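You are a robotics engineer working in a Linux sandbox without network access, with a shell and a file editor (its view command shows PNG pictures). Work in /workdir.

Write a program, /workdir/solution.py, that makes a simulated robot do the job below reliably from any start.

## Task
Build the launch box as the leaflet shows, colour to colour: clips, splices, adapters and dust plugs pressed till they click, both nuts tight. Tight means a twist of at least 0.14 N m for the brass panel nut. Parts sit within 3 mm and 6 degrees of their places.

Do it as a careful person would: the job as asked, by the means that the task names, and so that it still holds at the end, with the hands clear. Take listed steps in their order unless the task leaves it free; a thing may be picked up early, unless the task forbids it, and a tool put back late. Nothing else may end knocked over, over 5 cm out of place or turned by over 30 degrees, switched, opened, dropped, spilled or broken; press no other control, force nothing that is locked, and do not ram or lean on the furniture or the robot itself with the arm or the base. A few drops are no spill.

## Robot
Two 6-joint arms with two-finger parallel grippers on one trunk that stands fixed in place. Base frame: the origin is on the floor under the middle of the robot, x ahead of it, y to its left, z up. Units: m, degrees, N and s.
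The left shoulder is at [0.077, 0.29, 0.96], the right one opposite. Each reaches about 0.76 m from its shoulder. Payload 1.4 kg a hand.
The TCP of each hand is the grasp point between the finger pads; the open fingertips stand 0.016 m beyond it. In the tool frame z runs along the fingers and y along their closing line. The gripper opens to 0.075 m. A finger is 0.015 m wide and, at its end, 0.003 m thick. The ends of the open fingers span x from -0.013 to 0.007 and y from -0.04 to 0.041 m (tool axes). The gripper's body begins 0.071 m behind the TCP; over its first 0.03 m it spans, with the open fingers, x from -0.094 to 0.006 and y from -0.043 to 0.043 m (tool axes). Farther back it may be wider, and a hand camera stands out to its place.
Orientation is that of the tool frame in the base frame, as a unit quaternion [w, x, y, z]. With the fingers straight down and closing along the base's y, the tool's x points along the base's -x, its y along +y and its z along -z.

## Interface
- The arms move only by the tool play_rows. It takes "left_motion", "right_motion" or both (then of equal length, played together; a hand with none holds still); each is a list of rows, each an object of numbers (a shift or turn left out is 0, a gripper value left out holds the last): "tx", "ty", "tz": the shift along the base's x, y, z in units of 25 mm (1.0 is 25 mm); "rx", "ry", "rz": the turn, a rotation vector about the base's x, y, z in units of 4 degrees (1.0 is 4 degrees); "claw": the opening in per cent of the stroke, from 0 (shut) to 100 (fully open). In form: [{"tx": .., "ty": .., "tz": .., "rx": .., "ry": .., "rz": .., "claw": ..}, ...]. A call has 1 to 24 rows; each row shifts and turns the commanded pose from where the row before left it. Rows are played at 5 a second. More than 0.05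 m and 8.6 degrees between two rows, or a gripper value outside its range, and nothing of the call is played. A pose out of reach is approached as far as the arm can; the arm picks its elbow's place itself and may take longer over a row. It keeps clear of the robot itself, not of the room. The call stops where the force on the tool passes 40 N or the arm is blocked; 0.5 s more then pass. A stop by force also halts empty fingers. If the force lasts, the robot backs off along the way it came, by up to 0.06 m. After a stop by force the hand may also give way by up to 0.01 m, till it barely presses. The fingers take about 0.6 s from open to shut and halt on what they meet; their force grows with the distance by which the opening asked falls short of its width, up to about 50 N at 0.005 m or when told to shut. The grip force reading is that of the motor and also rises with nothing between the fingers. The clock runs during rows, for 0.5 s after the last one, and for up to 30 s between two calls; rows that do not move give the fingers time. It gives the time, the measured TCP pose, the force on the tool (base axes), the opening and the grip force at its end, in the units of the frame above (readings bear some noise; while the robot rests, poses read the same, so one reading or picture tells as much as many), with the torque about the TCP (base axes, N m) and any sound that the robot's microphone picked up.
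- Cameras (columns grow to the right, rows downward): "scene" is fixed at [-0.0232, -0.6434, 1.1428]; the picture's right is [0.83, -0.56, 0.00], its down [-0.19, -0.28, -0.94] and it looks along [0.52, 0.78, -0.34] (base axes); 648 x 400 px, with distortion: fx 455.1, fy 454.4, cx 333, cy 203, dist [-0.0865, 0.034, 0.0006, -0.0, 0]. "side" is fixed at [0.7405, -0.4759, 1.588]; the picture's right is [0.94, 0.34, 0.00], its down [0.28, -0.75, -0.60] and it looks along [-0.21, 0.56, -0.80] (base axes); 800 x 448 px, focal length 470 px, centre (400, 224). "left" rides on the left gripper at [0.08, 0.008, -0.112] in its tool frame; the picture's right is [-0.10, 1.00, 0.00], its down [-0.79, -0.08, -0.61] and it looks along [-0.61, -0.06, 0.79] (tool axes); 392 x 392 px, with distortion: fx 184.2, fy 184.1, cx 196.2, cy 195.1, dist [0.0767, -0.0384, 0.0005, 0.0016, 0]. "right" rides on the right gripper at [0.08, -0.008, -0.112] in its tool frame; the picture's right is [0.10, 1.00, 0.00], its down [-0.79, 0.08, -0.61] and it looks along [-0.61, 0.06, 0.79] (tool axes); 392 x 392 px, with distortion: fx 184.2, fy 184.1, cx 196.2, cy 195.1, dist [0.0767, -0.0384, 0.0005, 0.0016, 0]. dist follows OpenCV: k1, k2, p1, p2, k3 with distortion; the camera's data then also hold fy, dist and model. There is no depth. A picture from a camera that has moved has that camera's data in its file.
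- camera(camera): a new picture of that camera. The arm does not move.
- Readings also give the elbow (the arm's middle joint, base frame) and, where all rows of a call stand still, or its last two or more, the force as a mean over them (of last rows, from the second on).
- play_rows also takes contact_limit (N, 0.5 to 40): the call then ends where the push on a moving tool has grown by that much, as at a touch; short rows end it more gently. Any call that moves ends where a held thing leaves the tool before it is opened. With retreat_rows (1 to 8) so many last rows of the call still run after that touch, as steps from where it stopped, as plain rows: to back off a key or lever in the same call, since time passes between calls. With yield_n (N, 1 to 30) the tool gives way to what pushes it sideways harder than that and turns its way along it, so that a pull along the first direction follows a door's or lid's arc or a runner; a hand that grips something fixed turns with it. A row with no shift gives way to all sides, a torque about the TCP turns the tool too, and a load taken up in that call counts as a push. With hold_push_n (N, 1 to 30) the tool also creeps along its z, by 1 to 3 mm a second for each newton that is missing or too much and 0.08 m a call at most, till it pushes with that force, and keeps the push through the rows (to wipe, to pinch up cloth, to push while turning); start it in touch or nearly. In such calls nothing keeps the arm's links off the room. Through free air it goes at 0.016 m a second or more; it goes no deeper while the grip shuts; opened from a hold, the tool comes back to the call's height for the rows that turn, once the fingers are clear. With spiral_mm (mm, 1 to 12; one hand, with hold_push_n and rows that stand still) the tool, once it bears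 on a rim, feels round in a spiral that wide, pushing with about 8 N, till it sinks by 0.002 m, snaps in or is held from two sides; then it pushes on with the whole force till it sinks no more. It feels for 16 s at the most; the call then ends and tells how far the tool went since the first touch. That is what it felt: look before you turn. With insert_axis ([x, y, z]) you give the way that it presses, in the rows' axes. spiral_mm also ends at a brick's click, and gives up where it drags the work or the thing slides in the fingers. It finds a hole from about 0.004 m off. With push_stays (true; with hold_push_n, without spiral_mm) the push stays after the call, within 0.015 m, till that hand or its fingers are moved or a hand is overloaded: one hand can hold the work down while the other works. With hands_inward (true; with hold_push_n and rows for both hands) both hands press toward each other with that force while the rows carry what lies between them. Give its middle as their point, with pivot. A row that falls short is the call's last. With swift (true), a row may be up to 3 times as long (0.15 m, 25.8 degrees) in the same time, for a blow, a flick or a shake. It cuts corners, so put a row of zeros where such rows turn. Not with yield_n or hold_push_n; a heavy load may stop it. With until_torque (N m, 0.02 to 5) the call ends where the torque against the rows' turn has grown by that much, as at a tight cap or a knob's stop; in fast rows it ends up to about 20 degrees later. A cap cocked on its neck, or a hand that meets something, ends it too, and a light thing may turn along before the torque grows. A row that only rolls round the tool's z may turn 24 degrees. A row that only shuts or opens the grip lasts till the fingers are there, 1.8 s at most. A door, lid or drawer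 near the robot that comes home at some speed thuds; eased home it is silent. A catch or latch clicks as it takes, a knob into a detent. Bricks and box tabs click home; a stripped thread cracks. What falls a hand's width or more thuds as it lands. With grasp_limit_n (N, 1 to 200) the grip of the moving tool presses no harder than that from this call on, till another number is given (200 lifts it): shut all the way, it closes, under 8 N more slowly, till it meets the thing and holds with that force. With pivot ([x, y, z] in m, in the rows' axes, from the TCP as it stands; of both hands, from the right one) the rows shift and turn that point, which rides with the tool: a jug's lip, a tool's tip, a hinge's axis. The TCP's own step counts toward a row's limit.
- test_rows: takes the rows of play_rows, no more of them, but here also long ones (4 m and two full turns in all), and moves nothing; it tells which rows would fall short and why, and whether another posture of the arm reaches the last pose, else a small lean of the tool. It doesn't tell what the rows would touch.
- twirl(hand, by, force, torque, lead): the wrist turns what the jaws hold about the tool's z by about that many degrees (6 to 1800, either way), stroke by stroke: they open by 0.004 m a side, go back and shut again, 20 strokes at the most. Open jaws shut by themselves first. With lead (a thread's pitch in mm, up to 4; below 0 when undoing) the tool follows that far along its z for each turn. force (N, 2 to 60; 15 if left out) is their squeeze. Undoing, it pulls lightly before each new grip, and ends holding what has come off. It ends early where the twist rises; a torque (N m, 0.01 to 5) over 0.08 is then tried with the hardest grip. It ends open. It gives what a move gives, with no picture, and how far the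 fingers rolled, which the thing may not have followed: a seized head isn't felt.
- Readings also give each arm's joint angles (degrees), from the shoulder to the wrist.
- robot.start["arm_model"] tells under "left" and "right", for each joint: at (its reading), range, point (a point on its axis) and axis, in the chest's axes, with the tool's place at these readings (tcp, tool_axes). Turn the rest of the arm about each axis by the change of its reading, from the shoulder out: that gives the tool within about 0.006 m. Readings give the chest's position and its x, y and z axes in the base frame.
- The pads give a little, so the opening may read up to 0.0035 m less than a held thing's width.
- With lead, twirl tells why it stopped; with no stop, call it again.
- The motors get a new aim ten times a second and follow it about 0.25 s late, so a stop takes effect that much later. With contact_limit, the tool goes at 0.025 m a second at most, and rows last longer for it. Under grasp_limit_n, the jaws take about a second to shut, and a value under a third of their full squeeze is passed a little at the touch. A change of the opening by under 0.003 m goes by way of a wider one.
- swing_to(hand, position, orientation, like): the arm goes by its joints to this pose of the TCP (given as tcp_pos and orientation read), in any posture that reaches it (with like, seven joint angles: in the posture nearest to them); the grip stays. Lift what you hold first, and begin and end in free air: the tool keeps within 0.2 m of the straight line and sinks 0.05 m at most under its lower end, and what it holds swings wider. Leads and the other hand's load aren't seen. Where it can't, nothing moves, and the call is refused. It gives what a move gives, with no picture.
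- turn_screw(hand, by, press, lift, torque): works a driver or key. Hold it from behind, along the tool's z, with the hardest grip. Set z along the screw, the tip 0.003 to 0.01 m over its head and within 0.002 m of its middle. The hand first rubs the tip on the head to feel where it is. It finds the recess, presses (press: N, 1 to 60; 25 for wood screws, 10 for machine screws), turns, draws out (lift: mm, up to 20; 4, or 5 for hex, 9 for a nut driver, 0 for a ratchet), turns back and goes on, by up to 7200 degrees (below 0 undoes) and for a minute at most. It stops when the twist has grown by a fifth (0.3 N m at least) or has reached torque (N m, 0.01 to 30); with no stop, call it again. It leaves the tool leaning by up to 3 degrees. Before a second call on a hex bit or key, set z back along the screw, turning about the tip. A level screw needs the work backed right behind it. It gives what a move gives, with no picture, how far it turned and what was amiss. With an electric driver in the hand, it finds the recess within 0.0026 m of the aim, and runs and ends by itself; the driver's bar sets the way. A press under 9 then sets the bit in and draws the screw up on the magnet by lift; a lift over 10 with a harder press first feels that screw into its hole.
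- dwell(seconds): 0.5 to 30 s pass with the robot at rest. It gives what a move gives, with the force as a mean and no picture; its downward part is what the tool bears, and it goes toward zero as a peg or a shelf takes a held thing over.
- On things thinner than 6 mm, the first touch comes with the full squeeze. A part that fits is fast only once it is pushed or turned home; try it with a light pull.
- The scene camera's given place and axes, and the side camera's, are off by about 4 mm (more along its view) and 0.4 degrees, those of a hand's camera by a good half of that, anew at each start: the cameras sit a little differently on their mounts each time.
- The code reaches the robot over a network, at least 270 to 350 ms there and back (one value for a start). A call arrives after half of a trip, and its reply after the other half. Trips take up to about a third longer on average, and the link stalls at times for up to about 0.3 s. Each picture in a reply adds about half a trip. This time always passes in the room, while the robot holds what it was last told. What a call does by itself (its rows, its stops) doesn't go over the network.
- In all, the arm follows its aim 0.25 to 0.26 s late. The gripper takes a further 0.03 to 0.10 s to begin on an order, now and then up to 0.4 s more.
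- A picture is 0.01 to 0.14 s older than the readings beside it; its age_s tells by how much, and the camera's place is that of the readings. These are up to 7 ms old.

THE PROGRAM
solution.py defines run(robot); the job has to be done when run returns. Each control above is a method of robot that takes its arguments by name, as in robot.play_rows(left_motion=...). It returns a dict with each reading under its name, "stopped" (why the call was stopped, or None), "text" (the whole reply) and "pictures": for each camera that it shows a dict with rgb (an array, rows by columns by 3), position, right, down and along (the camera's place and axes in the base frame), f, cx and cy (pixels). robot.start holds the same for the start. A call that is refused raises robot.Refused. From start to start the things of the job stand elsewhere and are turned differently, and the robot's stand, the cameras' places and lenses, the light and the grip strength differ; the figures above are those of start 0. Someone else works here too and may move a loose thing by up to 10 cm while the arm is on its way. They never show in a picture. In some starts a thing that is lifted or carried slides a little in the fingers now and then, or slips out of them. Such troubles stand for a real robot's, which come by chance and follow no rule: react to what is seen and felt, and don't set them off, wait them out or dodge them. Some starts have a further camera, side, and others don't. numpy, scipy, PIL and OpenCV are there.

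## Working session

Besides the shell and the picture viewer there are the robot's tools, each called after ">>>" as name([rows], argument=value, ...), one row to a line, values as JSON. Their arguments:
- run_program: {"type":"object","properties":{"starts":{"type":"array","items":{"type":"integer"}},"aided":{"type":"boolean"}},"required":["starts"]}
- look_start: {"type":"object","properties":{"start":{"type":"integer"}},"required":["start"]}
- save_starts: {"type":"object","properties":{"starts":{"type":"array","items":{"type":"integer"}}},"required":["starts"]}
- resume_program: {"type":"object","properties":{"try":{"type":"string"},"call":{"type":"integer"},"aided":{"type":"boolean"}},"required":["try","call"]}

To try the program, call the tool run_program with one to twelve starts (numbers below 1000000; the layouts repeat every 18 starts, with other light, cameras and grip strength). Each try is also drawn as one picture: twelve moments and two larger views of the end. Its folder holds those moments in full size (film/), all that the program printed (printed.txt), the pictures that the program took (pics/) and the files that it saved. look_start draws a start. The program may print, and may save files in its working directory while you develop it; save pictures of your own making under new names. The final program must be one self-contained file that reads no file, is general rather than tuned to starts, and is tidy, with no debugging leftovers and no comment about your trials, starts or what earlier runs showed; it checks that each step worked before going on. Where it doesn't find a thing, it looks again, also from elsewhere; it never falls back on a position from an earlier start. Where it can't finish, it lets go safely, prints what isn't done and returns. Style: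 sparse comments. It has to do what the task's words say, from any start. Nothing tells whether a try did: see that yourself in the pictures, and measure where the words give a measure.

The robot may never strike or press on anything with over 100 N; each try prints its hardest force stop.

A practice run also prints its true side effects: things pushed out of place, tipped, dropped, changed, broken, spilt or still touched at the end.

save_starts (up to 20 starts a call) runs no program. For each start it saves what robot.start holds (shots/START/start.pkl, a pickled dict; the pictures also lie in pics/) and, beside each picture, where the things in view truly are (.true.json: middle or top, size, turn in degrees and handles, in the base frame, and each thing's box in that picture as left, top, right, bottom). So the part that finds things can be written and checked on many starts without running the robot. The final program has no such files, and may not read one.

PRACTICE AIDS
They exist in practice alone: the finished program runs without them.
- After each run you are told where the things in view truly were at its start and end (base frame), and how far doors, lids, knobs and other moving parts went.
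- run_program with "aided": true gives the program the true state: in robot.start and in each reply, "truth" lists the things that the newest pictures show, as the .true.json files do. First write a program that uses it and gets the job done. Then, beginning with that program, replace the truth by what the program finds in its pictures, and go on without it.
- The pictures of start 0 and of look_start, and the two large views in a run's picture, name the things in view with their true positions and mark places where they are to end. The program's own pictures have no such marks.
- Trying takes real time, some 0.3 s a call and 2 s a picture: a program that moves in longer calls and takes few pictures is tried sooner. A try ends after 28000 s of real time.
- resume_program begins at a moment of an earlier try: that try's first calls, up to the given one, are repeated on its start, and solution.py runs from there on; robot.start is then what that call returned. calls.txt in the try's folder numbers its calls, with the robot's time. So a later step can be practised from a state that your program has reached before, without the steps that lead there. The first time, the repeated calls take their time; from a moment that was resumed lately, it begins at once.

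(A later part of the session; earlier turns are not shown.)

View /workdir/tmp/a.png

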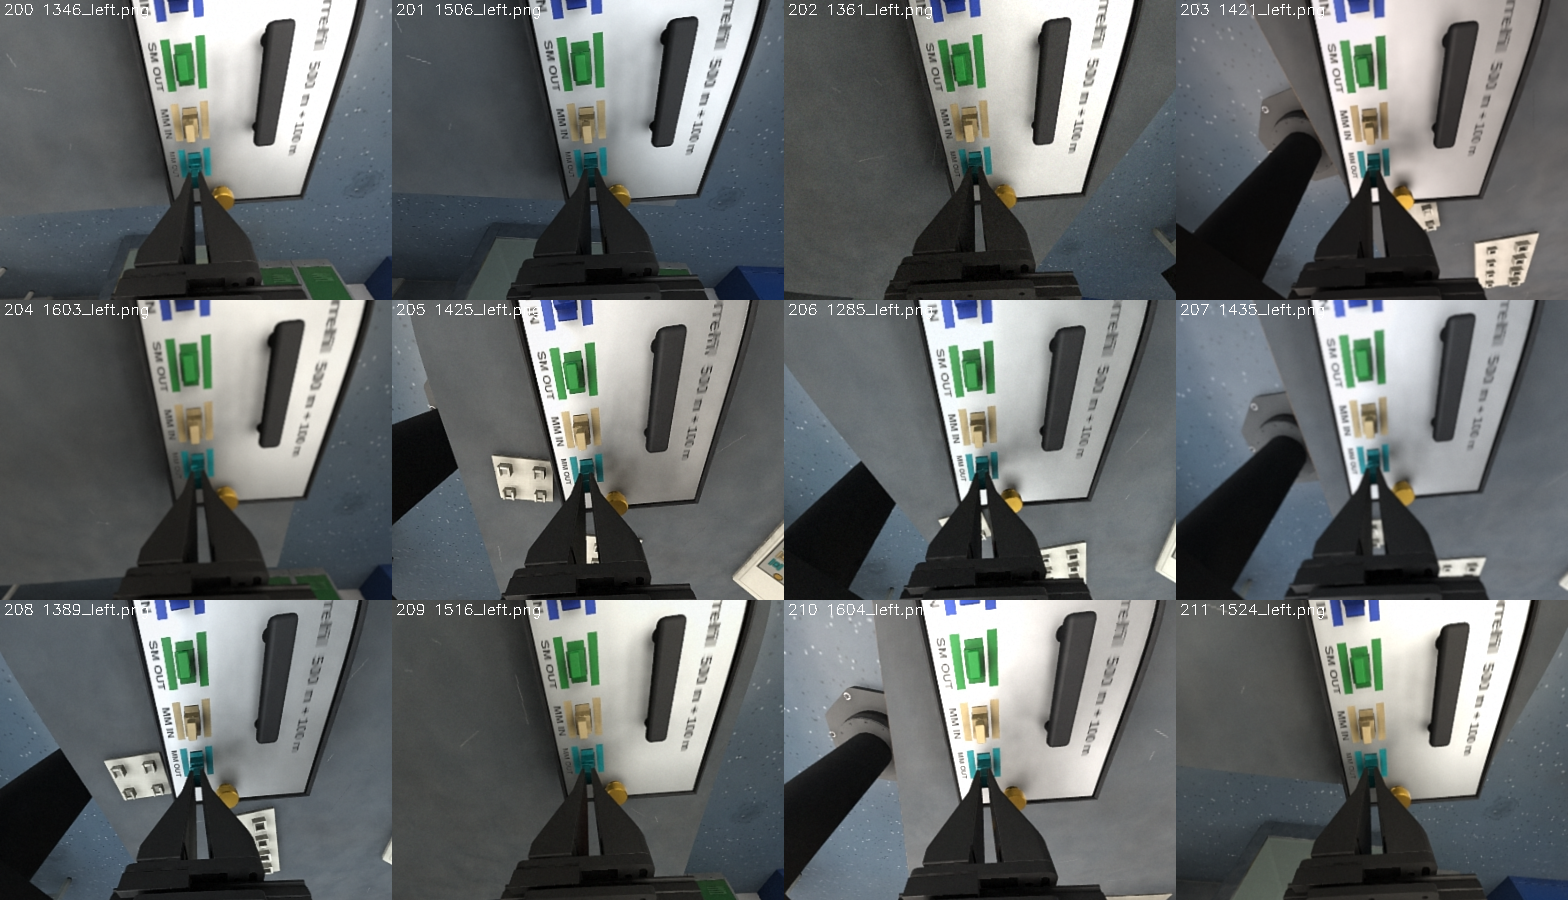

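View /workdir/tmp/b.png

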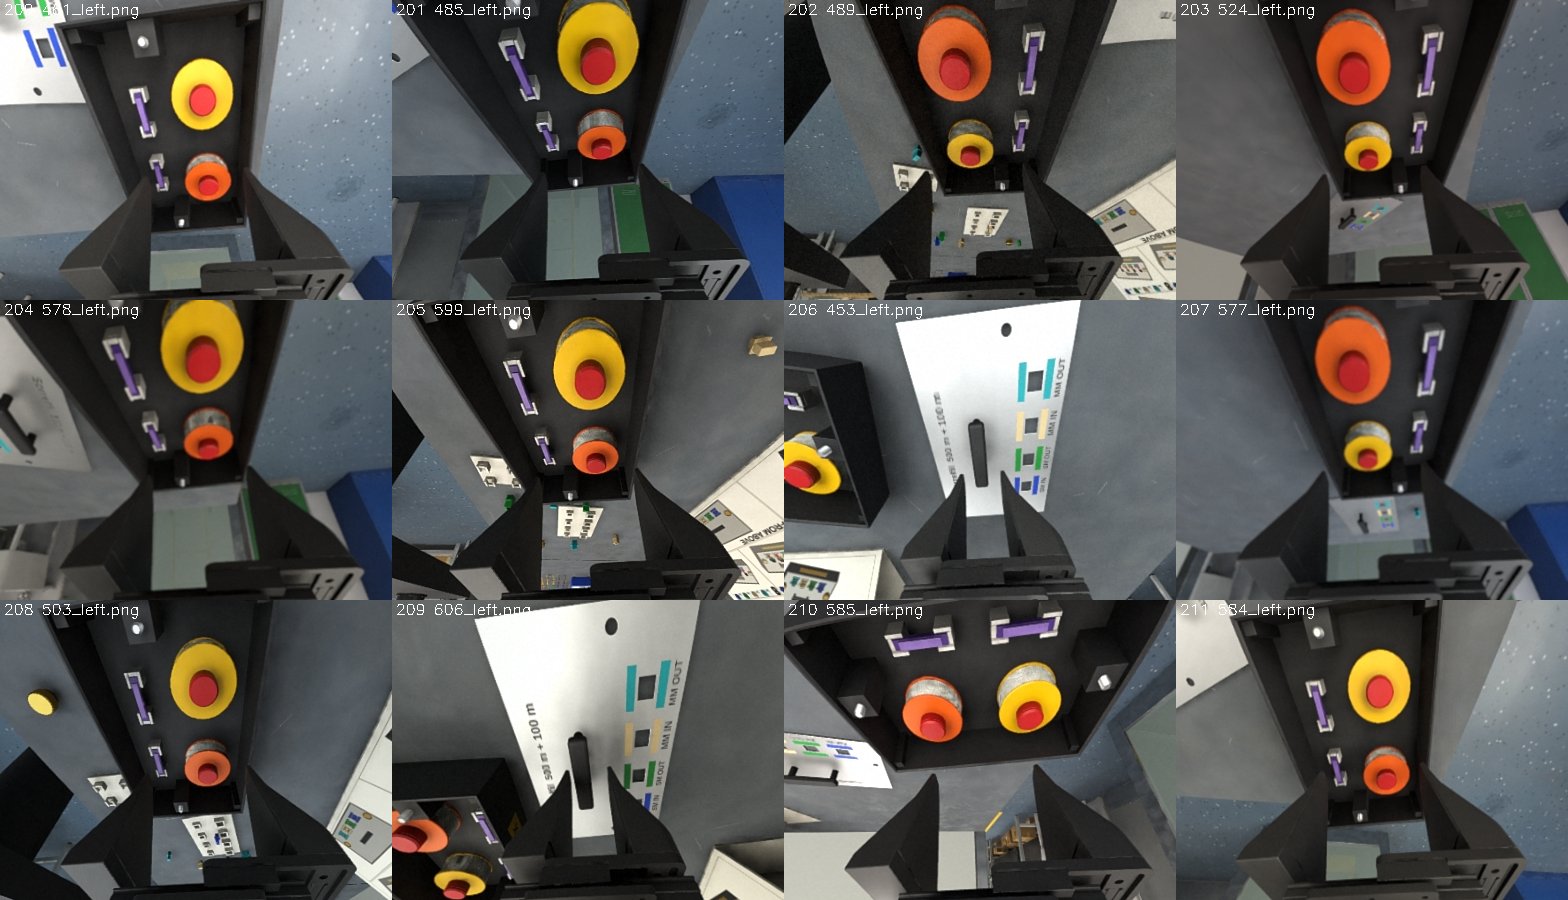

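```bash
cd /workdir; for d in runs/0{2[5-9],3[0-6]}_*; do [ -f $d/trace.txt ] && awk -v D=${d#runs/} '/ take /{t=$0} / fit | set_down /{w=$3} / take /{w="take"} /Trying again.*(left the tool|slipped out)/{sub(/^ +/,"",t); print D, w, "|", substr(t,1,70), "|", substr($0,15,60)}' $d/trace.txt; done | cut -c1-190; cat src/c_arm.py | sed -n '/^class Arm/,$p'
```

```text
027_start4 take | 285 #220   take left case/None(538,161,0.0 y64 t0) G(c0.2 p0 o19) | the case has slipped out.
027_start4 take | 285 #220   take left case/None(538,161,0.0 y64 t0) G(c0.2 p0 o19) | the left arm stopped: stopped in row 1 (left hand): the held
027_start6 take | 518 #363   take left splice/7(442,-20,13.5 y1 t0) G(c0.6 p10 o22) | the left arm stopped: stopped in row 1 (left hand): the held
027_start7 fit | 534 #412  take left splice/7(366,578,0.0 y5 t0) G(c3.3 p0 o22) | the left arm stopped: stopped in row 17 (left hand): the hel
031_start0 take | 464 #345  take left spool/2(408,475,0.0 y-3 t0) G(c6.1 p0 o72) | the left arm stopped: stopped in row 4 (left hand): the held
031_start13 set_down | 1110 #866   take right nut/3(423,-117,0.0 y4 t0) G(c0.2 p10 o37) | the right arm stopped: stopped in row 9 (right hand): the he
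031_start7 set_down | 616 #482    take left splice/7(663,218,10.4 y118 t0) G(c8.3 p43 o29) | the left arm stopped: stopped in row 8 (left hand): the held
031_start7 take | 1333 #988   take right nut/3(402,-175,0.0 y27 t0) G(c0.3 p10 o37) | the right arm stopped: stopped in row 4 (right hand): the he
033_start37 fit | 266 #165  take left spool/3(559,461,0.0 y-1 t0) G(c6.9 p0 o72) | the left arm stopped: stopped in row 1 (left hand): the held
033_start37 fit | 308 #197  take left spool/3(549,460,0.0 y-5 t0) G(c10.8 p0 o65) | the left arm stopped: stopped in row 14 (left hand): the hel
033_start37 take | 425 #272    take left case/None(532,39,0.0 y-118 t0) G(c0.4 p0 o19) | the case has slipped out.
033_start37 take | 425 #272    take left case/None(532,39,0.0 y-118 t0) G(c0.4 p0 o19) | the left arm stopped: stopped in row 1 (left hand): the held
033_start38 fit | 2063 #1360  take left plug/3(342,33,0.0 y-6 t0) G(c3.0 p0 o22) | the left arm stopped: stopped in row 12 (left hand): the hel
033_start48 take | 1266 #916   take right nut/3(519,-422,0.0 y6 t0) G(c0.5 p20 o37) | the nut has slipped out.
033_start48 take | 1266 #916   take right nut/3(519,-422,0.0 y6 t0) G(c0.5 p20 o37) | the right arm stopped: stopped in row 1 (right hand): the he
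033_start52 fit | 271 #165  take left spool/3(431,129,0.0 y-5 t0) G(c6.5 p0 o72) | the left arm stopped: stopped in row 2 (left hand): the held
035_start117 take | 1881 #1238   take left plug/3(725,13,0.0 y61 t0) G(c11.9 p59 o27) | the left arm stopped: stopped in row 1 (left hand): the held
035_start60 fit | 1011 #666  take left nut/3(385,0,0.0 y23 t0) G(c0.8 p0 o37) | the left arm stopped: stopped in row 12 (left hand): the hel
035_start99 take | 1114 #713  take left nut/3(419,-63,0.0 y0 t0) G(c1.3 p0 o37) | the left arm stopped: stopped in row 4 (left hand): the held
036_start153 set_down | 243 #133   take left case/None(555,172,0.0 y-91 t0) G(c0.3 p10 o19) | the left arm stopped: stopped in row 1 (left hand): the held
class Arm:
    """q holds the joints as read, aim the joints as commanded, tool the true pose of the TCP."""
    WEIGHT = np.array([1 / MM, 1 / MM, 0.6 / MM, 1 / rad(1.6), 1 / rad(1.6), 1 / rad(1.0)])

    def __init__(self, robot, side, rig):
        self.robot, self.side, self.rig = robot, side, rig
        self.base = shoulder(side)
        self.lash = np.zeros(6)
        self.stiction = FRICTION[:, None] * [-1, 1] - rad([0, 0.2, 0, 0.05, 0, 0])[:, None]
        self.load, self.weight, self.held_width = None, 0.0, 0.0
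        self.clicked, self.clear, self.relaxed = False, True, False
        self.q = None
        self.read(robot.start)
        self.aim = self.q
        self.camera = self.reported = inv(forward(side, self.q)) @ View(robot.start['pictures'][side]).T

    def read(self, reply):
        j, e = reply[self.side + '_joint angles'], SIGN[self.side]
        w, *xyz = reply[self.side + '_orientation']
        q = self.fused(rad([e * j[0], j[1], j[3], j[4], e * (j[5] - 90), e * j[6]]),
                       pose(Rotation.from_quat([*xyz, w]).as_matrix(), reply[self.side + '_tcp_pos']))
        if self.q is not None:
            self.lash = np.clip(self.lash - (q - self.q), -BACKLASH, BACKLASH)
        self.q, self.reply = q, reply
        self.width = reply[self.side + '_grip_width']
        self.listen(reply)

    def listen(self, reply):
        """A part snaps as it clicks home and pops as it comes out again."""
        for sound in re.findall(r'\b(snap|pop)\b', reply.get('text', '')):
            self.clicked = sound == 'snap'

    def call(self, control, **arguments):
        self.clear = self.relaxed = False
        try:
            self.read(getattr(self.robot, control)(**arguments))
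        except self.robot.Refused as refusal:
            raise Trouble(f'{control} was refused: {refusal}')

    @property
    def lag(self):
        """How far each joint's command must lead, backward and forward, to move it."""
        if not self.weight:
            return self.stiction
        return self.stiction + (self.levers(self.load.local)[2] * self.weight / STIFFNESS)[:, None]

    def fused(self, q, T):
        """Joint angles that agree best with their rounded readings and with the tool's pose."""
        weight = 1 / np.repeat([0.07 * MM, rad(0.04)], 3)
        J = tool_jacobian(self.side, q) * weight[:, None]
        return q + np.linalg.solve(J.T @ J + np.eye(6) / rad(0.04) ** 2, J.T @ (gap(forward(self.side, q), T) * weight))

    def error(self, q, lash, x=None):
        x = self.rig.x[Rig.SLOT[self.side]] if x is None else x
        g = gravity(self.side, q)
        return x[:6] + x[6:12] * g + x[12:18] * np.tanh(g / 0.05) + lash

    def tool_at(self, q, lash, x=None):
        return self.trunk(x) @ forward(self.side, q + self.error(q, lash, x))

    def trunk(self, x=None):
        x = self.rig.x[Rig.SLOT[self.side]] if x is None else x
        return shifted(turned(np.eye(4), x[27:30], CHEST), x[24:27])

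    def mount(self, x=None):
        x = self.rig.x[Rig.SLOT[self.side]] if x is None else x
        return self.camera @ twist(x[18:24])

    @property
    def tool(self):
        return self.tool_at(self.q, self.lash)

    def strain(self, T):
        """A cost for being near the joints' limits or full stretch at T."""
        q = inverse(self.side, inv(self.trunk()) @ T)
        if q is not None:
            q = q - self.rig.x[Rig.SLOT[self.side]][:6]
        if slack(q) < 2.5:
            return np.inf
        beyond = np.maximum(Q_LOW - q, q - Q_HIGH)
        return 4 * np.exp(beyond / rad([8, 8, 16, 6, 20, 8])).sum() + 8 * np.exp(beyond[2] / rad(6))

    def within_reach(self, T):
        """T, drawn in by a few millimetres if the arm does not stretch that far."""
        inward = unit((self.base - T[:3, 3]) * [1, 1, 0])
        for short in np.arange(7) * MM:
            if self.strain(shifted(T, short * inward)) < np.inf:
                return shifted(T, short * inward)
        raise Trouble('a pose is out of reach')

    def above(self, T, height):
        """The pose from which a dip by that height ends at T."""
        q = self.solve(T)
        if q is None:
            raise Trouble('a pose is out of reach')
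        return self.tool_at(q + np.eye(6)[1] * height / tool_jacobian(self.side, q)[2, 1], 0)

    def solve(self, T):
        """Joint readings that put the true TCP at T, or None."""
        q = inverse(self.side, inv(self.trunk()) @ T)
        return None if q is None else q - self.error(q - self.error(q, 0), 0)

    def play(self, stops, opening=None, pace=0.04, **options):
        """Commands a run through joint vectors, in rows no longer than pace; returns the last reply."""
        aims, turn = [self.aim], rad(18 if options.get('swift') else 8)
        for q in stops:
            q0 = aims[-1]
            poses = [forward(self.side, q0 + (q - q0) * s) for s in np.linspace(0, 1, 9)]
            steps = np.array([gap(a, b) for a, b in zip(poses, poses[1:])])
            n = int(8 * max(norm(steps[:, :3], axis=1).max() / pace, norm(steps[:, 3:], axis=1).max() / turn)) + 1
            aims += [q0 + (q - q0) * (k + 1) / n for k in range(n)]
        for first in range(0, len(aims) - 1, 24):
            part = aims[first:first + 25]
            poses = [forward(self.side, q) for q in part]
            rows = [dict(zip(('tx', 'ty', 'tz', 'rx', 'ry', 'rz'), (gap(a, b) / np.repeat([0.025, rad(4)], 3)).tolist()))
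                    for a, b in zip(poses, poses[1:])]
            if opening is not None:
                rows[0]['claw'] = float(np.clip(100 * opening / STROKE, 0, 100))
            self.call('play_rows', **{self.side + '_motion': rows}, **options)
            self.aim, reply = part[-1], self.reply
            stop = reply['stopped'] or 'out of reach' in reply['text'] and 'out of reach'
            if stop:
                self.relax()
                if 'until_torque' in options:
                    break
                raise Trouble(f'the {self.side} arm stopped: {stop}')
        return reply

    def grip(self, opening, **options):
        self.play([self.aim], opening, **options)

    def push(self, force):
        self.call('play_rows', **{self.side + '_motion': [{}] * 10}, hold_push_n=force)

    def sweep(self, stops, opening=None, pace=0.04):
        self.play(stops, opening, pace, **({} if self.load else {'swift': True}))
        for _ in range(3):
            if abs(self.aim - self.q).max() > rad(2.5):
                self.call('dwell', seconds=0.5)
        self.take_up_lash()

    def take_up_lash(self):
        """After a long move each joint trails its aim in the way that it went last."""
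        self.lash = -BACKLASH * np.tanh((self.aim - self.q) / rad(0.1))

    def swing(self, aim):
        """Sets the joints' aims exactly, which rows do not."""
        aim, e = np.clip(aim, Q_LOW + rad(0.3), Q_HIGH - rad(0.3)), SIGN[self.side]
        T, a = forward(self.side, aim), np.degrees(aim).tolist()
        *xyz, w = Rotation.from_matrix(T[:3, :3]).as_quat().tolist()
        self.call('swing_to', hand=self.side, position=T[:3, 3].tolist(), orientation=[w, *xyz],
                  like=[e * a[0], a[1], 0.0, a[2], a[3], 90 + e * a[4], e * a[5]])
        self.aim = self.q if self.reply['stopped'] else aim

    def relax(self):
        """Commands the arm to where it is, so that no joint is about to slip."""
        if not self.relaxed:
            self.swing(self.q + self.lag.mean(1))
        self.relaxed = True

    def levers(self, grip=np.eye(4)):
        points, axes, T = chain(self.side, self.q + self.error(self.q, 0))
        return np.vstack([np.cross(axes, (T @ grip)[:3, 3] - points).T, axes.T])

    def correction(self, goal, grip=np.eye(4), weight=WEIGHT, joints=range(6), later=()):
        """The joint turns that gain more than their stick and slip would cost, and the present miss.

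        Joints in later are left for a later move but count as free."""
        J, e = self.levers(grip) * weight[:, None], gap(self.tool @ grip, goal) * weight
        scatter = (norm(J, axis=0) * SCATTER) ** 2
        options = []
        for n in range(len(joints) + 1):
            for free in map(list, itertools.combinations(joints, n)):
                dq = np.zeros(6)
                dq[free + list(later)] = np.linalg.lstsq(J[:, free + list(later)], e, rcond=1e-4)[0]
                rest = e - J @ dq
                beyond = np.maximum(Q_LOW - self.q - dq, self.q + dq - Q_HIGH) + rad(1.5)
                dq[list(later)] = 0
                options.append((rest @ rest + scatter[free].sum() + 1e4 * (beyond[free] > 0).sum(), dq, rest))
        return min(options, key=lambda o: o[0])[1], options[0][2] / weight

    def lead(self, way):
        return way * np.maximum(way * np.where(way > 0, self.lag[:, 1], self.lag[:, 0]), way * (self.aim - self.q))

    def learn(self, way, before):
        trail = self.aim - self.q - (self.lag - self.stiction)[:, 0]
        for j in np.flatnonzero(way * (self.q - before) > rad(0.05)):
            seen = way[j] * np.clip(way[j] * trail[j], 0.2 * FRICTION[j], 1.8 * FRICTION[j])
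            self.stiction[j, int(way[j] > 0)] += 0.3 * (seen - self.stiction[j, int(way[j] > 0)])

    def nudge(self, dq, free_air=True):
        """Turns joints by dq, allowing for friction and backlash; the others keep their aim."""
        way, before = np.sign(dq), self.q
        self.swing(np.where(way, self.q + dq + self.lash + way * BACKLASH + self.lead(way), self.aim))
        if self.reply['stopped']:
            raise Trouble(f"the {self.side} arm stopped: {self.reply['stopped']}")
        if free_air:
            self.learn(way, before)

    def dip(self, depth, grip=np.eye(4), free_air=False):
        """Lowers or lifts by the shoulder alone, along an arc that is known beforehand."""
        self.nudge(np.eye(6)[1] * -depth / self.levers(grip)[2, 1], free_air)

    def touch_down(self, depths):
        """Dips by one depth after the other till the hand or its load bears on something; tells whether it does."""
        for depth in depths:
            goal = self.tool[2, 3] - depth
            self.dip(depth)
            if self.tool[2, 3] - goal > 2 * MM:
                return True
        return False

    def glide(self, goal, pace=0.012, free_air=True):
        """A straight move, as far as the arm reaches, in which each joint's command leads by its friction."""
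        start, before = self.tool, self.q
        d = gap(start, goal)
        n = int(max(norm(d[:3]) / pace, norm(d[3:]) / rad(300 * pace))) + 1
        q, aims, lag = before, [], self.lag
        way = np.sign(self.correction(goal)[0]) if norm(d[:3]) < 0.03 else np.ones(6)
        free = way != 0
        for k in range(n):
            T, last = between(start, goal, (k + 1) / n), q
            for _ in range(4):
                J = tool_jacobian(self.side, q) * self.WEIGHT[:, None] * free
                e = gap(self.tool_at(q, np.where(free, -BACKLASH * way, self.lash)), T) * self.WEIGHT
                step = np.linalg.lstsq(J, e, rcond=1e-4)[0]
                q = np.clip(q + step / max(1, abs(step).max() / 0.1), Q_LOW + rad(1), Q_HIGH - rad(1))
                way = np.where(q > last, 1, -1) * free
            if norm(gap(self.tool_at(q, 0), T) * self.WEIGHT) > 6:
                break
            lead = np.where(way > 0, lag[:, 1], lag[:, 0])
            if k == 0:
                aims.append(np.where(free, before + 0.8 * lead, self.aim))
            aims.append(np.where(free, np.clip(q + lead, Q_LOW, Q_HIGH), self.aim))
        self.play(aims or [self.aim])
        if free_air:
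            self.learn(way, before)

    def roll(self, start, angle, about, **options):
        """Turns the tool from the pose start about an upright axis."""
        steps = np.linspace(0, angle, int(abs(angle) / rad(14 if options.get('swift') else 6)) + 2)
        path = [self.solve(turned(start, UP * a, about)) for a in steps]
        if any(q is None for q in path):
            raise Trouble('no room to turn the wrist')
        path = np.array(path) + (self.q - path[0]) * np.linspace(1, 0, len(path))[:, None] ** 4
        way = np.tanh(np.gradient(path, axis=0) / rad(0.05))
        reply = self.play(path + self.lag.mean(1) + way * (0.4 * np.ptp(self.lag, axis=1) + BACKLASH), **options)
        self.take_up_lash()
        return reply

    def settle(self, goal, grip=np.eye(4), weight=WEIGHT, tolerance=1.0, tries=5, **joints):
        """Nudges until the weighted miss is within tolerance; returns that miss."""
        for left in range(tries, -1, -1):
            dq, miss = self.correction(goal, grip, weight, **joints)
            if not left or norm(miss * weight) < tolerance or not dq.any():
                return miss
            self.nudge(dq)

    def look(self):
        """A picture taken with the arm at rest."""
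        for _ in range(4):
            reply = self.robot.camera(camera=self.side)
            self.listen(reply)
            view = View(reply['pictures'][self.side])
            steady = apart(forward(self.side, self.q) @ self.reported, view.T, 1.4 * MM, 0.45) < 1
            if not steady:
                self.call('dwell', seconds=0.5)
            self.reported = inv(forward(self.side, self.q)) @ view.T
            if steady:
                break
        view.arm, view.q, view.lash, view.width = self, self.q, self.lash, self.width
        self.locate(view)
        return view

    def locate(self, view):
        view.tool = self.tool_at(view.q, view.lash)
        view.T = view.tool @ self.mount()
        view.fingers = view.covered([apply(view.tool, X) for X in hand_pieces(view.width + 1.5 * MM)])
        view.hand = view.hidden = grown(view.fingers, 3)
```

```bash
cd /workdir; grep -n -A48 "^def visible_edges" src/b_vision.py | cut -d- -f2- ; grep -n -A50 "^def fit_edges" src/b_vision.py | cut -d- -f2- | head -60; sed -n 38,50p src/b_vision.py; cat tmp/w.py; sed -n 30,150p tmp/dev.py; grep -n "^def \|^class \|    def " tmp/fake.py
```

```text
285:def visible_edges(view, model, M):
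    """Edge points of a model at M (in the camera's frame), with image normals and colour steps."""
    eye = inv(M)[:3, 3]
    P, T = model.edges(eye)
    X = apply(M, P)
    keep = (X[:, 2] > 0.03) & view.shows(view.project(X))
    P, T = P[keep], T[keep]
    keep = model.cast(eye, unit(P - eye))[0] > norm(P - eye, axis=1) - 0.4 * MM
    P, T = P[keep], T[keep]
    uv = view.project(apply(M, P))
    N = unit(view.project(apply(M, P + T * 1e-4)) - uv)[:, ::-1] * [-1, 1]
    beside = uv + N * np.array([-1.4, -0.3, 0.3, 1.4])[:, None, None]
    rgb = model.rgb[model.cast(eye, view.rays(beside.reshape(-1, 2)) @ M[:3, :3])[1]].reshape(4, -1, 3)
    keep = (rgb[1] != rgb[2]).any(1) & (rgb[0] == rgb[1]).all(1) & (rgb[2] == rgb[3]).all(1)
    return P[keep], N[keep], unit(rgb[2] - rgb[1])[keep]


def match_edges(view, uv, N, step, reach):
    """The nearest strong colour step along each normal, and a weight for it."""
    s = np.arange(-reach - 0.75, reach + 0.76, 0.25)
    line = uv[:, None] + N[:, None] * s[:, None]
    side = N[:, None, ::-1] * [0.7, -0.7]
    g = np.einsum('nsc,nc->ns', sum(view.sample(line + e * side) for e in (-1, 0, 1)) / 3, step)
    g, s = g[:, 4:] - g[:, :-4], s[3:-3]
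    peak = (g[:, 1:-1] >= g[:, :-2]) & (g[:, 1:-1] > g[:, 2:])
    j = (g[:, 1:-1] * peak * np.exp(-0.5 * (s / reach) ** 2)).argmax(1)
    i = np.arange(len(uv))
    a, b, c = g[i, j], g[i, j + 1], g[i, j + 2]
    good = peak[i, j] & (b > 7)
    offset = np.where(good, s[j] + 0.125 * (a - c) / np.minimum(a - 2 * b + c, -1e-6), 0)
    return uv + N * offset[:, None], good * np.clip(b / 30, 0, 1)


def fit_edges(view, model, M, reaches, spread, least):
    """Refines M. Returns it with the share of edges met and the information on its twist."""
    start, prior = M, np.diag((0.3 / np.array(spread)) ** 2)
    for n, reach in enumerate(reaches):
        if n % 2 == 0 or n == len(reaches) - 1:
            P, N, step = visible_edges(view, model, M)
        if len(P) < 25:
            return M, 0.0, prior
        found, weight = match_edges(view, view.project(apply(M, P)), N, step, reach)
        for _ in range(3):
            r, J = jacobian(lambda v: ((view.project(apply(M @ twist(v), P)) - found) * N).sum(1), np.zeros(6), 1e-5)
            w = weight / (1 + (r / (0.15 * reach)) ** 2)
            H = J.T @ (J * w[:, None])
            M = M @ twist(-np.linalg.solve(H + prior, J.T @ (w * r) + prior @ untwist(inv(start) @ M)))
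    return M, np.sum((weight > 0) & (abs(r) < 0.6)) / max(len(r), least), H + prior

318:def fit_edges(view, model, M, reaches, spread, least):
    """Refines M. Returns it with the share of edges met and the information on its twist."""
    start, prior = M, np.diag((0.3 / np.array(spread)) ** 2)
    for n, reach in enumerate(reaches):
        if n % 2 == 0 or n == len(reaches) - 1:
            P, N, step = visible_edges(view, model, M)
        if len(P) < 25:
            return M, 0.0, prior
        found, weight = match_edges(view, view.project(apply(M, P)), N, step, reach)
        for _ in range(3):
            r, J = jacobian(lambda v: ((view.project(apply(M @ twist(v), P)) - found) * N).sum(1), np.zeros(6), 1e-5)
            w = weight / (1 + (r / (0.15 * reach)) ** 2)
            H = J.T @ (J * w[:, None])
            M = M @ twist(-np.linalg.solve(H + prior, J.T @ (w * r) + prior @ untwist(inv(start) @ M)))
    return M, np.sum((weight > 0) & (abs(r) < 0.6)) / max(len(r), least), H + prior


# ---------------------------------------------------------------- small parts in pictures

def slab_faces(solid):
    """Faces of a slab: corner points, outward normal, and the shading channels that they feed."""
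    _, c, h, mark = solid
    low, high = rings(solid)
    faces = [(high, UP), (low, -UP)]
    if h[2] > 1e-4:
        faces += [(np.array([low[i - 1], low[i], high[i], high[i - 1]]), unit((low[i - 1] + high[i]) / 2 - c))
                  for i in range(len(low))]
    out = []
    for points, n in faces:
        feed = [0, 0, 0, 1] if mark == 'dark' else np.r_[n ** 2, 0] * (mark != 'none')
        out.append((points, n, tuple(255.0 * np.array(feed)), mark == 'light'))
    return out


class Shape(Solids):
    """A small part as a stack of slabs, drawn as coverage maps for its differently lit faces."""
    FINE = 5

    def __init__(self, slabs, matt=0.5):
        super().__init__(slabs)
        self.matt = matt
        self.light = any(s[3] == 'light' for s in slabs)
        faces = [(s[1][2], f) for s in slabs for f in slab_faces(s)]
        self.level = np.array([z for z, _ in faces])
        self.span = np.array([s[2][2] + (s[2][2] < 1e-4) * 2 * MM for s in slabs for _ in slab_faces(s)])
        self.points = np.vstack([f[0] for _, f in faces])
        self.ends = np.cumsum([0] + [len(f[0]) for _, f in faces])
        self.normals = np.array([f[1] for _, f in faces])
        self.feeds = [f[2] for _, f in faces]
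        self.cap = np.array([f[3] for _, f in faces])

def panel_solids():
    top, paint = PLATE, PLATE + 0.02
    s = [box(0, 0, 0, top, 198, 128, 'alu'), box(0, 14, 20, 26.5, 65, 13.3, 'black')]
    for colour, (x, y) in PORTS.items():
        s += [box(x, y, top, paint, 14, 11.6, 'hole')]
        s += [box(x, y + 11 * e, top, paint, 28, 6, colour) for e in (-1, 1)]
    for x, y in STUDS:
        s += [disc(x, y, top, paint, 7.2, 'hole'), disc(np.sign(x) * 26, 14, top, 20, 7.6, 'black')]
    return s


def raised(solids, dz):
    return [(r, c + UP * dz * MM, h, k) for r, c, h, k in solids]
# ---- development run
import functools, builtins
TRACE = sys.stdout if 'fake' in os.getcwd() else open('trace.txt', 'w')
def print(*a): builtins.print(*a, file=TRACE, flush=True)
def brief(t):
    if t is None or t.local is None: return '-'
    return '%s/%s(%.0f,%.0f,%.1f y%.0f t%.0f)' % (t.kind, t.hue, *(t.centre[:2] * 1e3), t.lift * 1e3, deg(yaw_of(t.T)), deg(tilt_of(t.T)))
DEPTH = [0]
def traced(name):
    f = getattr(Job, name)
    @functools.wraps(f)
    def g(job, *a, **k):
        r = job.left.robot; t0 = time.process_time()
        args = ' '.join(x.name if isinstance(x, Step) else brief(x) if isinstance(x, Thing) else x.side if isinstance(x, Arm) else 'G(c%.1f p%.0f o%.0f)' % (x.cost, deg(np.arccos(-x.tool[2, 2])), x.opening * 1e3) if isinstance(x, Grasp) else '' for x in a)
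        print('%5.0f #%d %s%s %s' % (r.t, r.n, ' ' * DEPTH[0], name, args)); DEPTH[0] += 1
        if name in ('do', 'search', 'set_down', 'shift', 'inspect') and (len(NT) >= MAXT[0] or r.t > MAXT[1]): raise Enough()
        if name == 'do':
            r.tag = a[0].name; save(job, 'st_%d' % r.n)
        try: out = f(job, *a, **k)
        finally: DEPTH[0] -= 1
        if name == 'inspect': print('         ', ' ' * DEPTH[0], '->', out, brief(a[0]))
        if name == 'take': print('         ', ' ' * DEPTH[0], '-> width %.1f' % (a[0].width * 1e3), 'grip', untwist(inv(a[2].grip) @ a[1].local) / np.repeat([MM, rad(1)], 3))
        if name == 'survey': print('  case', brief(job.bench.case), 'panel', brief(job.bench.panel), '\n  ', ' '.join(brief(p) for p in job.bench.parts + job.bench.fixtures))
        return out
    setattr(Job, name, g)
for n in 'survey bring_case locate inspect take set_down shift clear fit tighten do slide_case rake'.split(): traced(n)
def register():
    if 'S' not in sys.modules or sys.modules['S'].Job is not Job:
        import types
        m = sys.modules['S'] = types.ModuleType('S'); m.__dict__.update(globals())
        for v in list(globals().values()):
            if isinstance(v, type) and v.__module__ == __name__: v.__module__ = 'S'
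def save(job, name):
    register(); r = job.left.robot
    for a in (job.left, job.right): a.robot = None
    try: pickle.dump(job, open(name + '.pkl', 'wb'))
    except Exception as e: print('save failed', e)
    for a in (job.left, job.right): a.robot = r
def touched(job, step, aim, mouth, touches, sunk):
    arm = job.left; D = inv(mouth) @ touches[-1] @ arm.load.local
    R = touches[-1][:3, :3].T; off = R @ (touches[-1] @ arm.load.local - mouth)[:3, 3] / MM; rd = touches[-1][:3, :3].T @ getattr(job.bench, step.frame).T[:3, :3].T @ unit((arm.tool[:3, 3] - arm.base) * [1, 1, 0])
    print('         touch %d aim' % len(touches), (R @ (aim - mouth)[:3, 3] / MM)[:2], 'at', off[:2], 'out', rd[:2], 'rot', deg(rotvec(D[:3, :3])), 'sunk %.1f' % (sunk / MM), 'F', arm.force, 'J6 %.0f' % deg(arm.q[5]))
Job.touched = touched
def stroked(job, nut, angle, reply): print('         stroke %.0f total %.0f Tz %.2f' % (deg(angle), deg(angle + nut.turned), reply['left_torque'][2]), 'F', np.array(reply['left_force']), (reply['stopped'] or '')[11:40])
Job.stroked = stroked
_dih = Job.depth_in_hand
def dih(job, view, part):
    d = _dih(job, view, part)
    if sys._getframe(1).f_code.co_name == 'fit' and part.kind in SHAPE and abs(d - part.depth) > 2e-3: print('         slid %.1f' % ((d - part.depth) * 1e3), 'pic', view.index)
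    return d
Job.depth_in_hand = dih
_ca = Job.came_along
def ca(job, *a):
    out = _ca(job, *a)
    if out: print('         CAME ALONG')
    return out
Job.came_along = ca
def run(robot):
    r = Spy(robot)
    if RESUME:
        register(); job = pickle.load(open('/workdir/runs/%s/%s.pkl' % RESUME, 'rb')); r.n = int(RESUME[1][3:]); r.t = robot.start.get('time', 0); MAXT[1] += r.t
        for a in (job.left, job.right): a.robot = r
    else: job = Job(r)
    JOB.append(job)
    try: (PLAN or Job.build)(job)
    except Enough: print('ENOUGH')
    except Exception: print(traceback.format_exc())
    finally:
        print('END t %.0f calls %d cpu %.0f pics %d' % (r.t, r.n, time.process_time(), len(LOG)))
        builtins.print('troubles', len(NT), 'last', r.tag)
        pickle.dump(LOG, open('log.pkl', 'wb'))
JOB = []
PLAN = RESUME = None
def overlay(job, view, k=2):
    img = cv2.resize(np.uint8(view.rgb), None, fx=k, fy=k, interpolation=cv2.INTER_CUBIC); b = job.bench
    def dots(uv, c):
        for u, v in (uv + .5) * k - .5: cv2.circle(img, (int(u * 16), int(v * 16)), 10, c, -1, cv2.LINE_AA, 4)
    for f in b.frames:
        try: dots(view.pixel(apply(f.T, visible_edges(view, b.model(f), inv(view.T) @ f.T)[0])), (0, 255, 0))
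        except Exception: pass
    for p in b.parts:
        if (p.centre - view.T[:3, 3]) @ view.T[:3, 2] > .03: dots(view.pixel(p.hull), (255, 255, 255) if p.on else (255, 0, 255))
    return img
_ti = Trouble.__init__
def ti(self, *a):
    _ti(self, *a)
    if JOB and VIEW and sys._getframe(1).f_code.co_name not in ('transfer',):
        if 'fingers' in a[0] or 'slipped' in a[0] or 'go in' in a[0]: JOB[0].active.look()
        NT.append(1); n = JOB[0].left.robot.n; cv2.imwrite('trouble_%d.png' % n, overlay(JOB[0], VIEW[0])[..., ::-1]); save(JOB[0], 'tr_%d' % n)
Trouble.__init__ = ti
VIEW = []; NT = []; MAXT = [16, 3800]
class Enough(Exception): pass
_look2 = Arm.look
def look2(a):
    v = _look2(a); VIEW[:] = [v]; LOG[-1]['tag'] = '%s %s' % (a.robot.tag, sys._getframe(1).f_code.co_name)
    if JOB: LOG[-1]['things'] = [(t.kind, t.hue, t.T.copy(), 'held' if t.held else t.on and t.on.kind) for t in JOB[0].bench.frames + JOB[0].bench.parts]
    return v
Arm.look = look2
_spot = Bench.spot
def spot(b, view, frame, *a, **k):
    out = _spot(b, view, frame, *a, **k)
    if hasattr(view, 'index'): LOG[view.index].setdefault('spot', []).append((frame.kind, out[0], out[1]))
    if out[1] < .68 and sys._getframe(1).f_code.co_name not in ('calibrate', '<genexpr>') and sys._getframe(2).f_code.co_name != 'search': print('            weak %s %.2f pic %d' % (frame.kind, out[1], view.index))
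    return out
Bench.spot = spot
12:class Th:
13:    def __init__(s, kind, colour, T, form=None):
16:    def T(s): return s.local if s.on is None else s.on.T @ s.local
17:class FArm:
18:    def __init__(s, side, q, rng):
21:    def T(s): return forward(s.side, s.q + s.off + s.lash)
22:class Fake:
24:    def __init__(s, n, seed=0):
45:    def reply(s, stopped=None):
52:    def seats(s, th):
60:    def support(s, th, T, pushed=False):
74:    def step(s, a, aim, pushed=False):
100:    def event(s, e):
103:    def fit(s, th, seat):
105:    def claw(s, a, w):
131:    def play_rows(s, left_motion=None, right_motion=None, swift=False, hold_push_n=None, until_torque=None, **kw):
148:    def swing_to(s, hand, position, orientation, like):
153:    def dwell(s, seconds): s.t += seconds; return s.reply()
154:    def camera(s, camera):
```

```bash
cd /workdir; sed -n 1,60p tmp/fake.py | cut -c1-220; sed -n '154,$p' tmp/fake.py | cut -c1-220; grep -n "RIM\b.*=\|LEDGE.*=" src/b_vision.py | head -3; grep -n -A6 "^def turned\|^def apart\|^def flat" src/a_geom.py; grep -n -A14 "def blobs" src/b_vision.py
```

```text
"""Kinematic stand-in for logic tests: python3 tmp/fake.py START [seed]"""
import sys, pickle, time, importlib.util, os
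import numpy as np, cv2
sys.path.insert(0, '/workdir/tmp')
from truth import truth
spec = importlib.util.spec_from_file_location('S', os.environ.get('SOL', '/workdir/solution.py')); S = importlib.util.module_from_spec(spec); sys.modules['S'] = S; spec.loader.exec_module(S)
from S import pose, rot, rot_x, rot_y, rot_z, inv, apply, forward, inverse, rad, norm, unit, UP, MM, TABLE, SIGN, flat, Rotation, shifted, tilt_of, yaw_of, wrap
KIND = {'plug': 'plug', 'adapter': 'adapter', 'nut': 'nut', 'clip': 'clip', 'splice': 'splice', 'spool': 'spool', 'case': 'case', 'panel': 'panel'}
COL = dict(nut='brass', clip='red', splice='purple')
WIDTH = dict(spool=55, clip=23, nut=20.7)
HOLED = S.Shape([x if x[3] != 'dark' else S.box(0, 0, 25.8, 25.82, 9, 7.2, 'dark') for x in S.SHAPES['adapter']])
class Th:
    def __init__(s, kind, colour, T, form=None):
        s.kind, s.colour, s.local, s.on = kind, colour, T, None; s.form = form or (S.Solids(S.case_solids()) if kind == 'case' else S.Solids(S.panel_solids()) if kind == 'panel' else HOLED if kind == 'adapter' else S.SHA
    @property
    def T(s): return s.local if s.on is None else s.on.T @ s.local
class FArm:
    def __init__(s, side, q, rng):
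        s.side, s.q, s.aim, s.w, s.held = side, q.copy(), q.copy(), .075, None; s.off = rng.normal(0, 1, 6) * rad([.4, .5, .6, 2, 1, 2]); s.cmd = forward(side, q); s.tz = 0; s.lash = np.zeros(6)
    @property
    def T(s): return forward(s.side, s.q + s.off + s.lash)
class Fake:
    class Refused(Exception): pass
    def __init__(s, n, seed=0):
        s.rng = rng = np.random.default_rng(n * 100 + seed); st = pickle.load(open(f'/workdir/shots/{n % 18}/start.pkl', 'rb')); s.t = 0; s.pics = 0; s.heard = ''
        s.things = []
        for t in truth(n % 18):
            kind = KIND.get(t['name'].split()[-1])
            if not kind: continue
            th = Th(kind, COL.get(kind, t['name'].split()[0]), None); R = rot_z(rad(t['yaw'])); c = np.array(t['centre'])
            if t['tilt'] > 60 and kind in ('adapter', 'plug', 'nut'): R = R @ th.form.sides()[0]
            th.local = pose(R, np.r_[c[:2], TABLE - (th.form.hull @ R.T)[:, 2].min()] - (R @ th.form.middle) * [1, 1, 0]); s.things.append(th)
        s.case, s.panel = [next(t for t in s.things if t.kind == k) for k in ('case', 'panel')]
        for kind, colour in (('adapter', 'teal'), ('plug', 'teal'), ('tray', 'white')):
            if any(t.kind == kind and t.colour == colour for t in s.things): continue
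            while True:
                p = np.array([rng.uniform(.36, .66), rng.uniform(-.38, .1), TABLE])
                if min(t.form.distances(apply(inv(t.T), p[None]))[0] for t in s.things) > (.08 if kind == 'tray' else .05): break
            s.things.append(Th(kind, colour, flat(p[0], p[1], rng.uniform(-3, 3)), S.Solids([S.box(0, 0, 0, 6, 70, 70, 'white')]) if kind == 'tray' else None))
        s.arms = {}; s.cam = {}; s.pic0 = st['pictures']
        for h in ('left', 'right'):
            j, e = st[h + '_joint angles'], SIGN[h]; q = rad([e * j[0], j[1], j[3], j[4], e * (j[5] - 90), e * j[6]]); s.arms[h] = FArm(h, q, rng); s.cam[h] = inv(forward(h, q)) @ S.View(st['pictures'][h]).T
        v = S.View(st['pictures']['left']); s.rays = {h: S.View(st['pictures'][h]).rays(np.stack(np.meshgrid(np.arange(392), np.arange(392)), -1).reshape(-1, 2)) for h in s.arms}
        s.start = s.reply(); s.start['pictures'] = st['pictures']; s.events = []
    def reply(s, stopped=None):
        r = dict(stopped=stopped, text=s.heard, time=s.t); s.heard = ''
        for h, a in s.arms.items():
            T = forward(h, a.q); *xyz, w = Rotation.from_matrix(T[:3, :3]).as_quat(); d = np.degrees(a.q); e = SIGN[h]
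            r.update({h + '_tcp_pos': T[:3, 3].round(4).tolist(), h + '_orientation': np.round([w, *xyz], 3).tolist(), h + '_force': [0, 0, 0], h + '_torque': [0, 0, a.tz], h + '_grip_width': round(a.w, 4), h + '_grip_fo
                      h + '_joint angles': np.round([e * d[0], d[1], 0, d[2], d[3], 90 + e * d[4], e * d[5]], 1).tolist()})
        return r
    def seats(s, th):
        k = th.kind
        if k in ('spool', 'clip'): return [(s.case, flat(x * MM, y * MM, 0, z * MM), e * MM, t * MM) for c, (x, y) in S.HUBS.items() for z, e, t in [(4, 23.2, 2) if k == 'spool' else (30.5, 7.8, 1.1)]]
        if k == 'splice': return [(s.case, flat(x * MM, y * MM, 0, .0165), .003, .0019) for x, y in S.CRADLES]
        if k == 'panel': return [(s.case, flat(0, 0, 0, .05), .008, .0012)]
        if k == 'nut': return [(s.case, flat(x * MM, y * MM, 0, .0525), .0055, .0015) for x, y in S.STUDS]
        if k in ('adapter', 'plug'): return [(s.panel, flat(x * MM, y * MM, 0, z * MM), e * MM, .001) for x, y in S.PORTS.values() for z, e in [(-9, 11) if k == 'adapter' else (9, 7.6)]]
        return []
    def support(s, th, T, pushed=False):
    def camera(s, camera):
        a = s.arms[camera]; C = a.T @ s.cam[camera]; eye = C[:3, 3]; rays = s.rays[camera] @ C[:3, :3].T; s.t += .55; s.pics += 1
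        depth = np.where(rays[:, 2] < -1e-3, (TABLE - eye[2]) / np.minimum(rays[:, 2], -1e-3), 9); X = eye + rays * depth[:, None]
        on = (X[:, 0] > .3) & (X[:, 0] < .9) & (abs(X[:, 1] - .12) < .62); img = np.where(on[:, None], np.array(S.RGB['table'], float), np.array([70., 90, 130])); depth[~on] = 9
        for th in s.things:
            T = th.T; c = apply(T, th.form.middle) - eye; i = np.flatnonzero(c @ c - (rays @ c) ** 2 < th.form.radius ** 2)
            if not len(i): continue
            e, r = apply(inv(T), eye), rays[i] @ T[:3, :3]; d, k = th.form.cast(e, r); m = d < depth[i]; i, d, k, r = i[m], d[m], k[m], r[m]
            col = np.array([dict(S.RGB, shade=(115, 113, 108)).get(x[3]) or dict(dark=np.array(S.RGB.get(th.colour, (0, 0, 0))) * .35, light=(150, 105, 210)).get(x[3], S.RGB.get(th.colour)) if x[3] != 'none' else (60, 60
            P = (e + r * d[:, None] - th.form.mid[k]) / th.form.half[k]; n = np.where(abs(P) > .9999, np.sign(P), 0); side = th.form.round[k] & (n[:, 2] == 0); n[side, :2] = P[side, :2]
            img[i] = col[k] * (.6 + .42 * (n @ T[2, :3]).clip(0, 1) ** 2)[:, None]; depth[i] = d
        img = img.reshape(392, 392, 3); pic = dict(s.pic0[camera]); R = forward(camera, a.q) @ s.cam[camera]
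        pic.update(position=R[:3, 3].round(4), right=R[:3, 0].round(4), down=R[:3, 1].round(4), along=R[:3, 2].round(4)); v = S.View.__new__(S.View); v.f = np.array([pic['f'], pic['fy']]); v.c = np.array([pic['cx'], pic[
        img[v.covered([apply(a.T, X) for X in S.hand_pieces(a.w + .001)])] = 40
        pic['rgb'] = np.uint8(np.clip(cv2.GaussianBlur(img, (5, 5), .8) + s.rng.normal(0, 1.5, img.shape), 0, 255)); s.last = pic['rgb']
        return dict(pictures={camera: pic})
if __name__ == '__main__':
    n = int(sys.argv[1]); os.makedirs(f'/tmp/fake{n}', exist_ok=True); os.chdir(f'/tmp/fake{n}'); r = Fake(n, int(sys.argv[2]) if len(sys.argv) > 2 else 0); t0 = time.time()
    try: S.run(r)
    finally:
        print('FAKE', n, 'sim %.0f' % r.t, 'real %.0f' % (time.time() - t0), 'pics', r.pics, 'fitted', sum(t.on is not None for t in r.things), 'tight', [t.turn >= 1530 for t in r.things if t.kind == 'nut'], 'hits', sort
19:RIM, LEDGE, STUD_TOP, PIN_TOP, PLATE = 54.5, 50.0, 58.0, 38.3, 2.0
65:def flat(x, y, yaw, z=TABLE):
66-    return pose(rot_z(yaw), (x, y, z))
67-
68-
69-def inv(T):
70-    return pose(T[:3, :3].T, -T[:3, :3].T @ T[:3, 3])
71-
--
89:def turned(T, v, about):
90-    """T turned by the rotation vector v about a point, both in T's parent frame."""
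91-    return pose(rot(v) @ T[:3, :3], about + rot(v) @ (T[:3, 3] - about))
92-
93-
94-def yaw_of(T):
95-    return np.arctan2(T[1, 0], T[0, 0])
270:    def blobs(self, hue, skip=False):
271-        """Patches of one colour class, largest first."""
272-        own = (self.colours == hue) & ~(self.hand | skip)
273-        count, labels = cv2.connectedComponents(np.uint8(grown(own, 1)))
274-        rows, columns = np.nonzero(own)
275-        label, beside_hand, out = labels[rows, columns], grown(self.hand, 1), []
276-        for k in np.flatnonzero(np.bincount(label, minlength=count) >= 10):
277-            uv = np.c_[columns, rows][label == k]
278-            ray, at = self.rays(uv.mean(0)), tuple(uv.T[::-1])
279-            whole = (uv > 0).all() and (uv < self.size - 1).all() and not beside_hand[at].any()
280-            out.append(Blob(hue, uv, self.T[:3, 3], self.T[:3, :3] @ ray, len(uv) * ray[2] ** 3 / self.f.prod(),
281-                            np.percentile(hue_saturation(self.balanced[at])[1], 80), whole))
282-        return sorted(out, key=lambda b: -b.angle)
283-
284-
```

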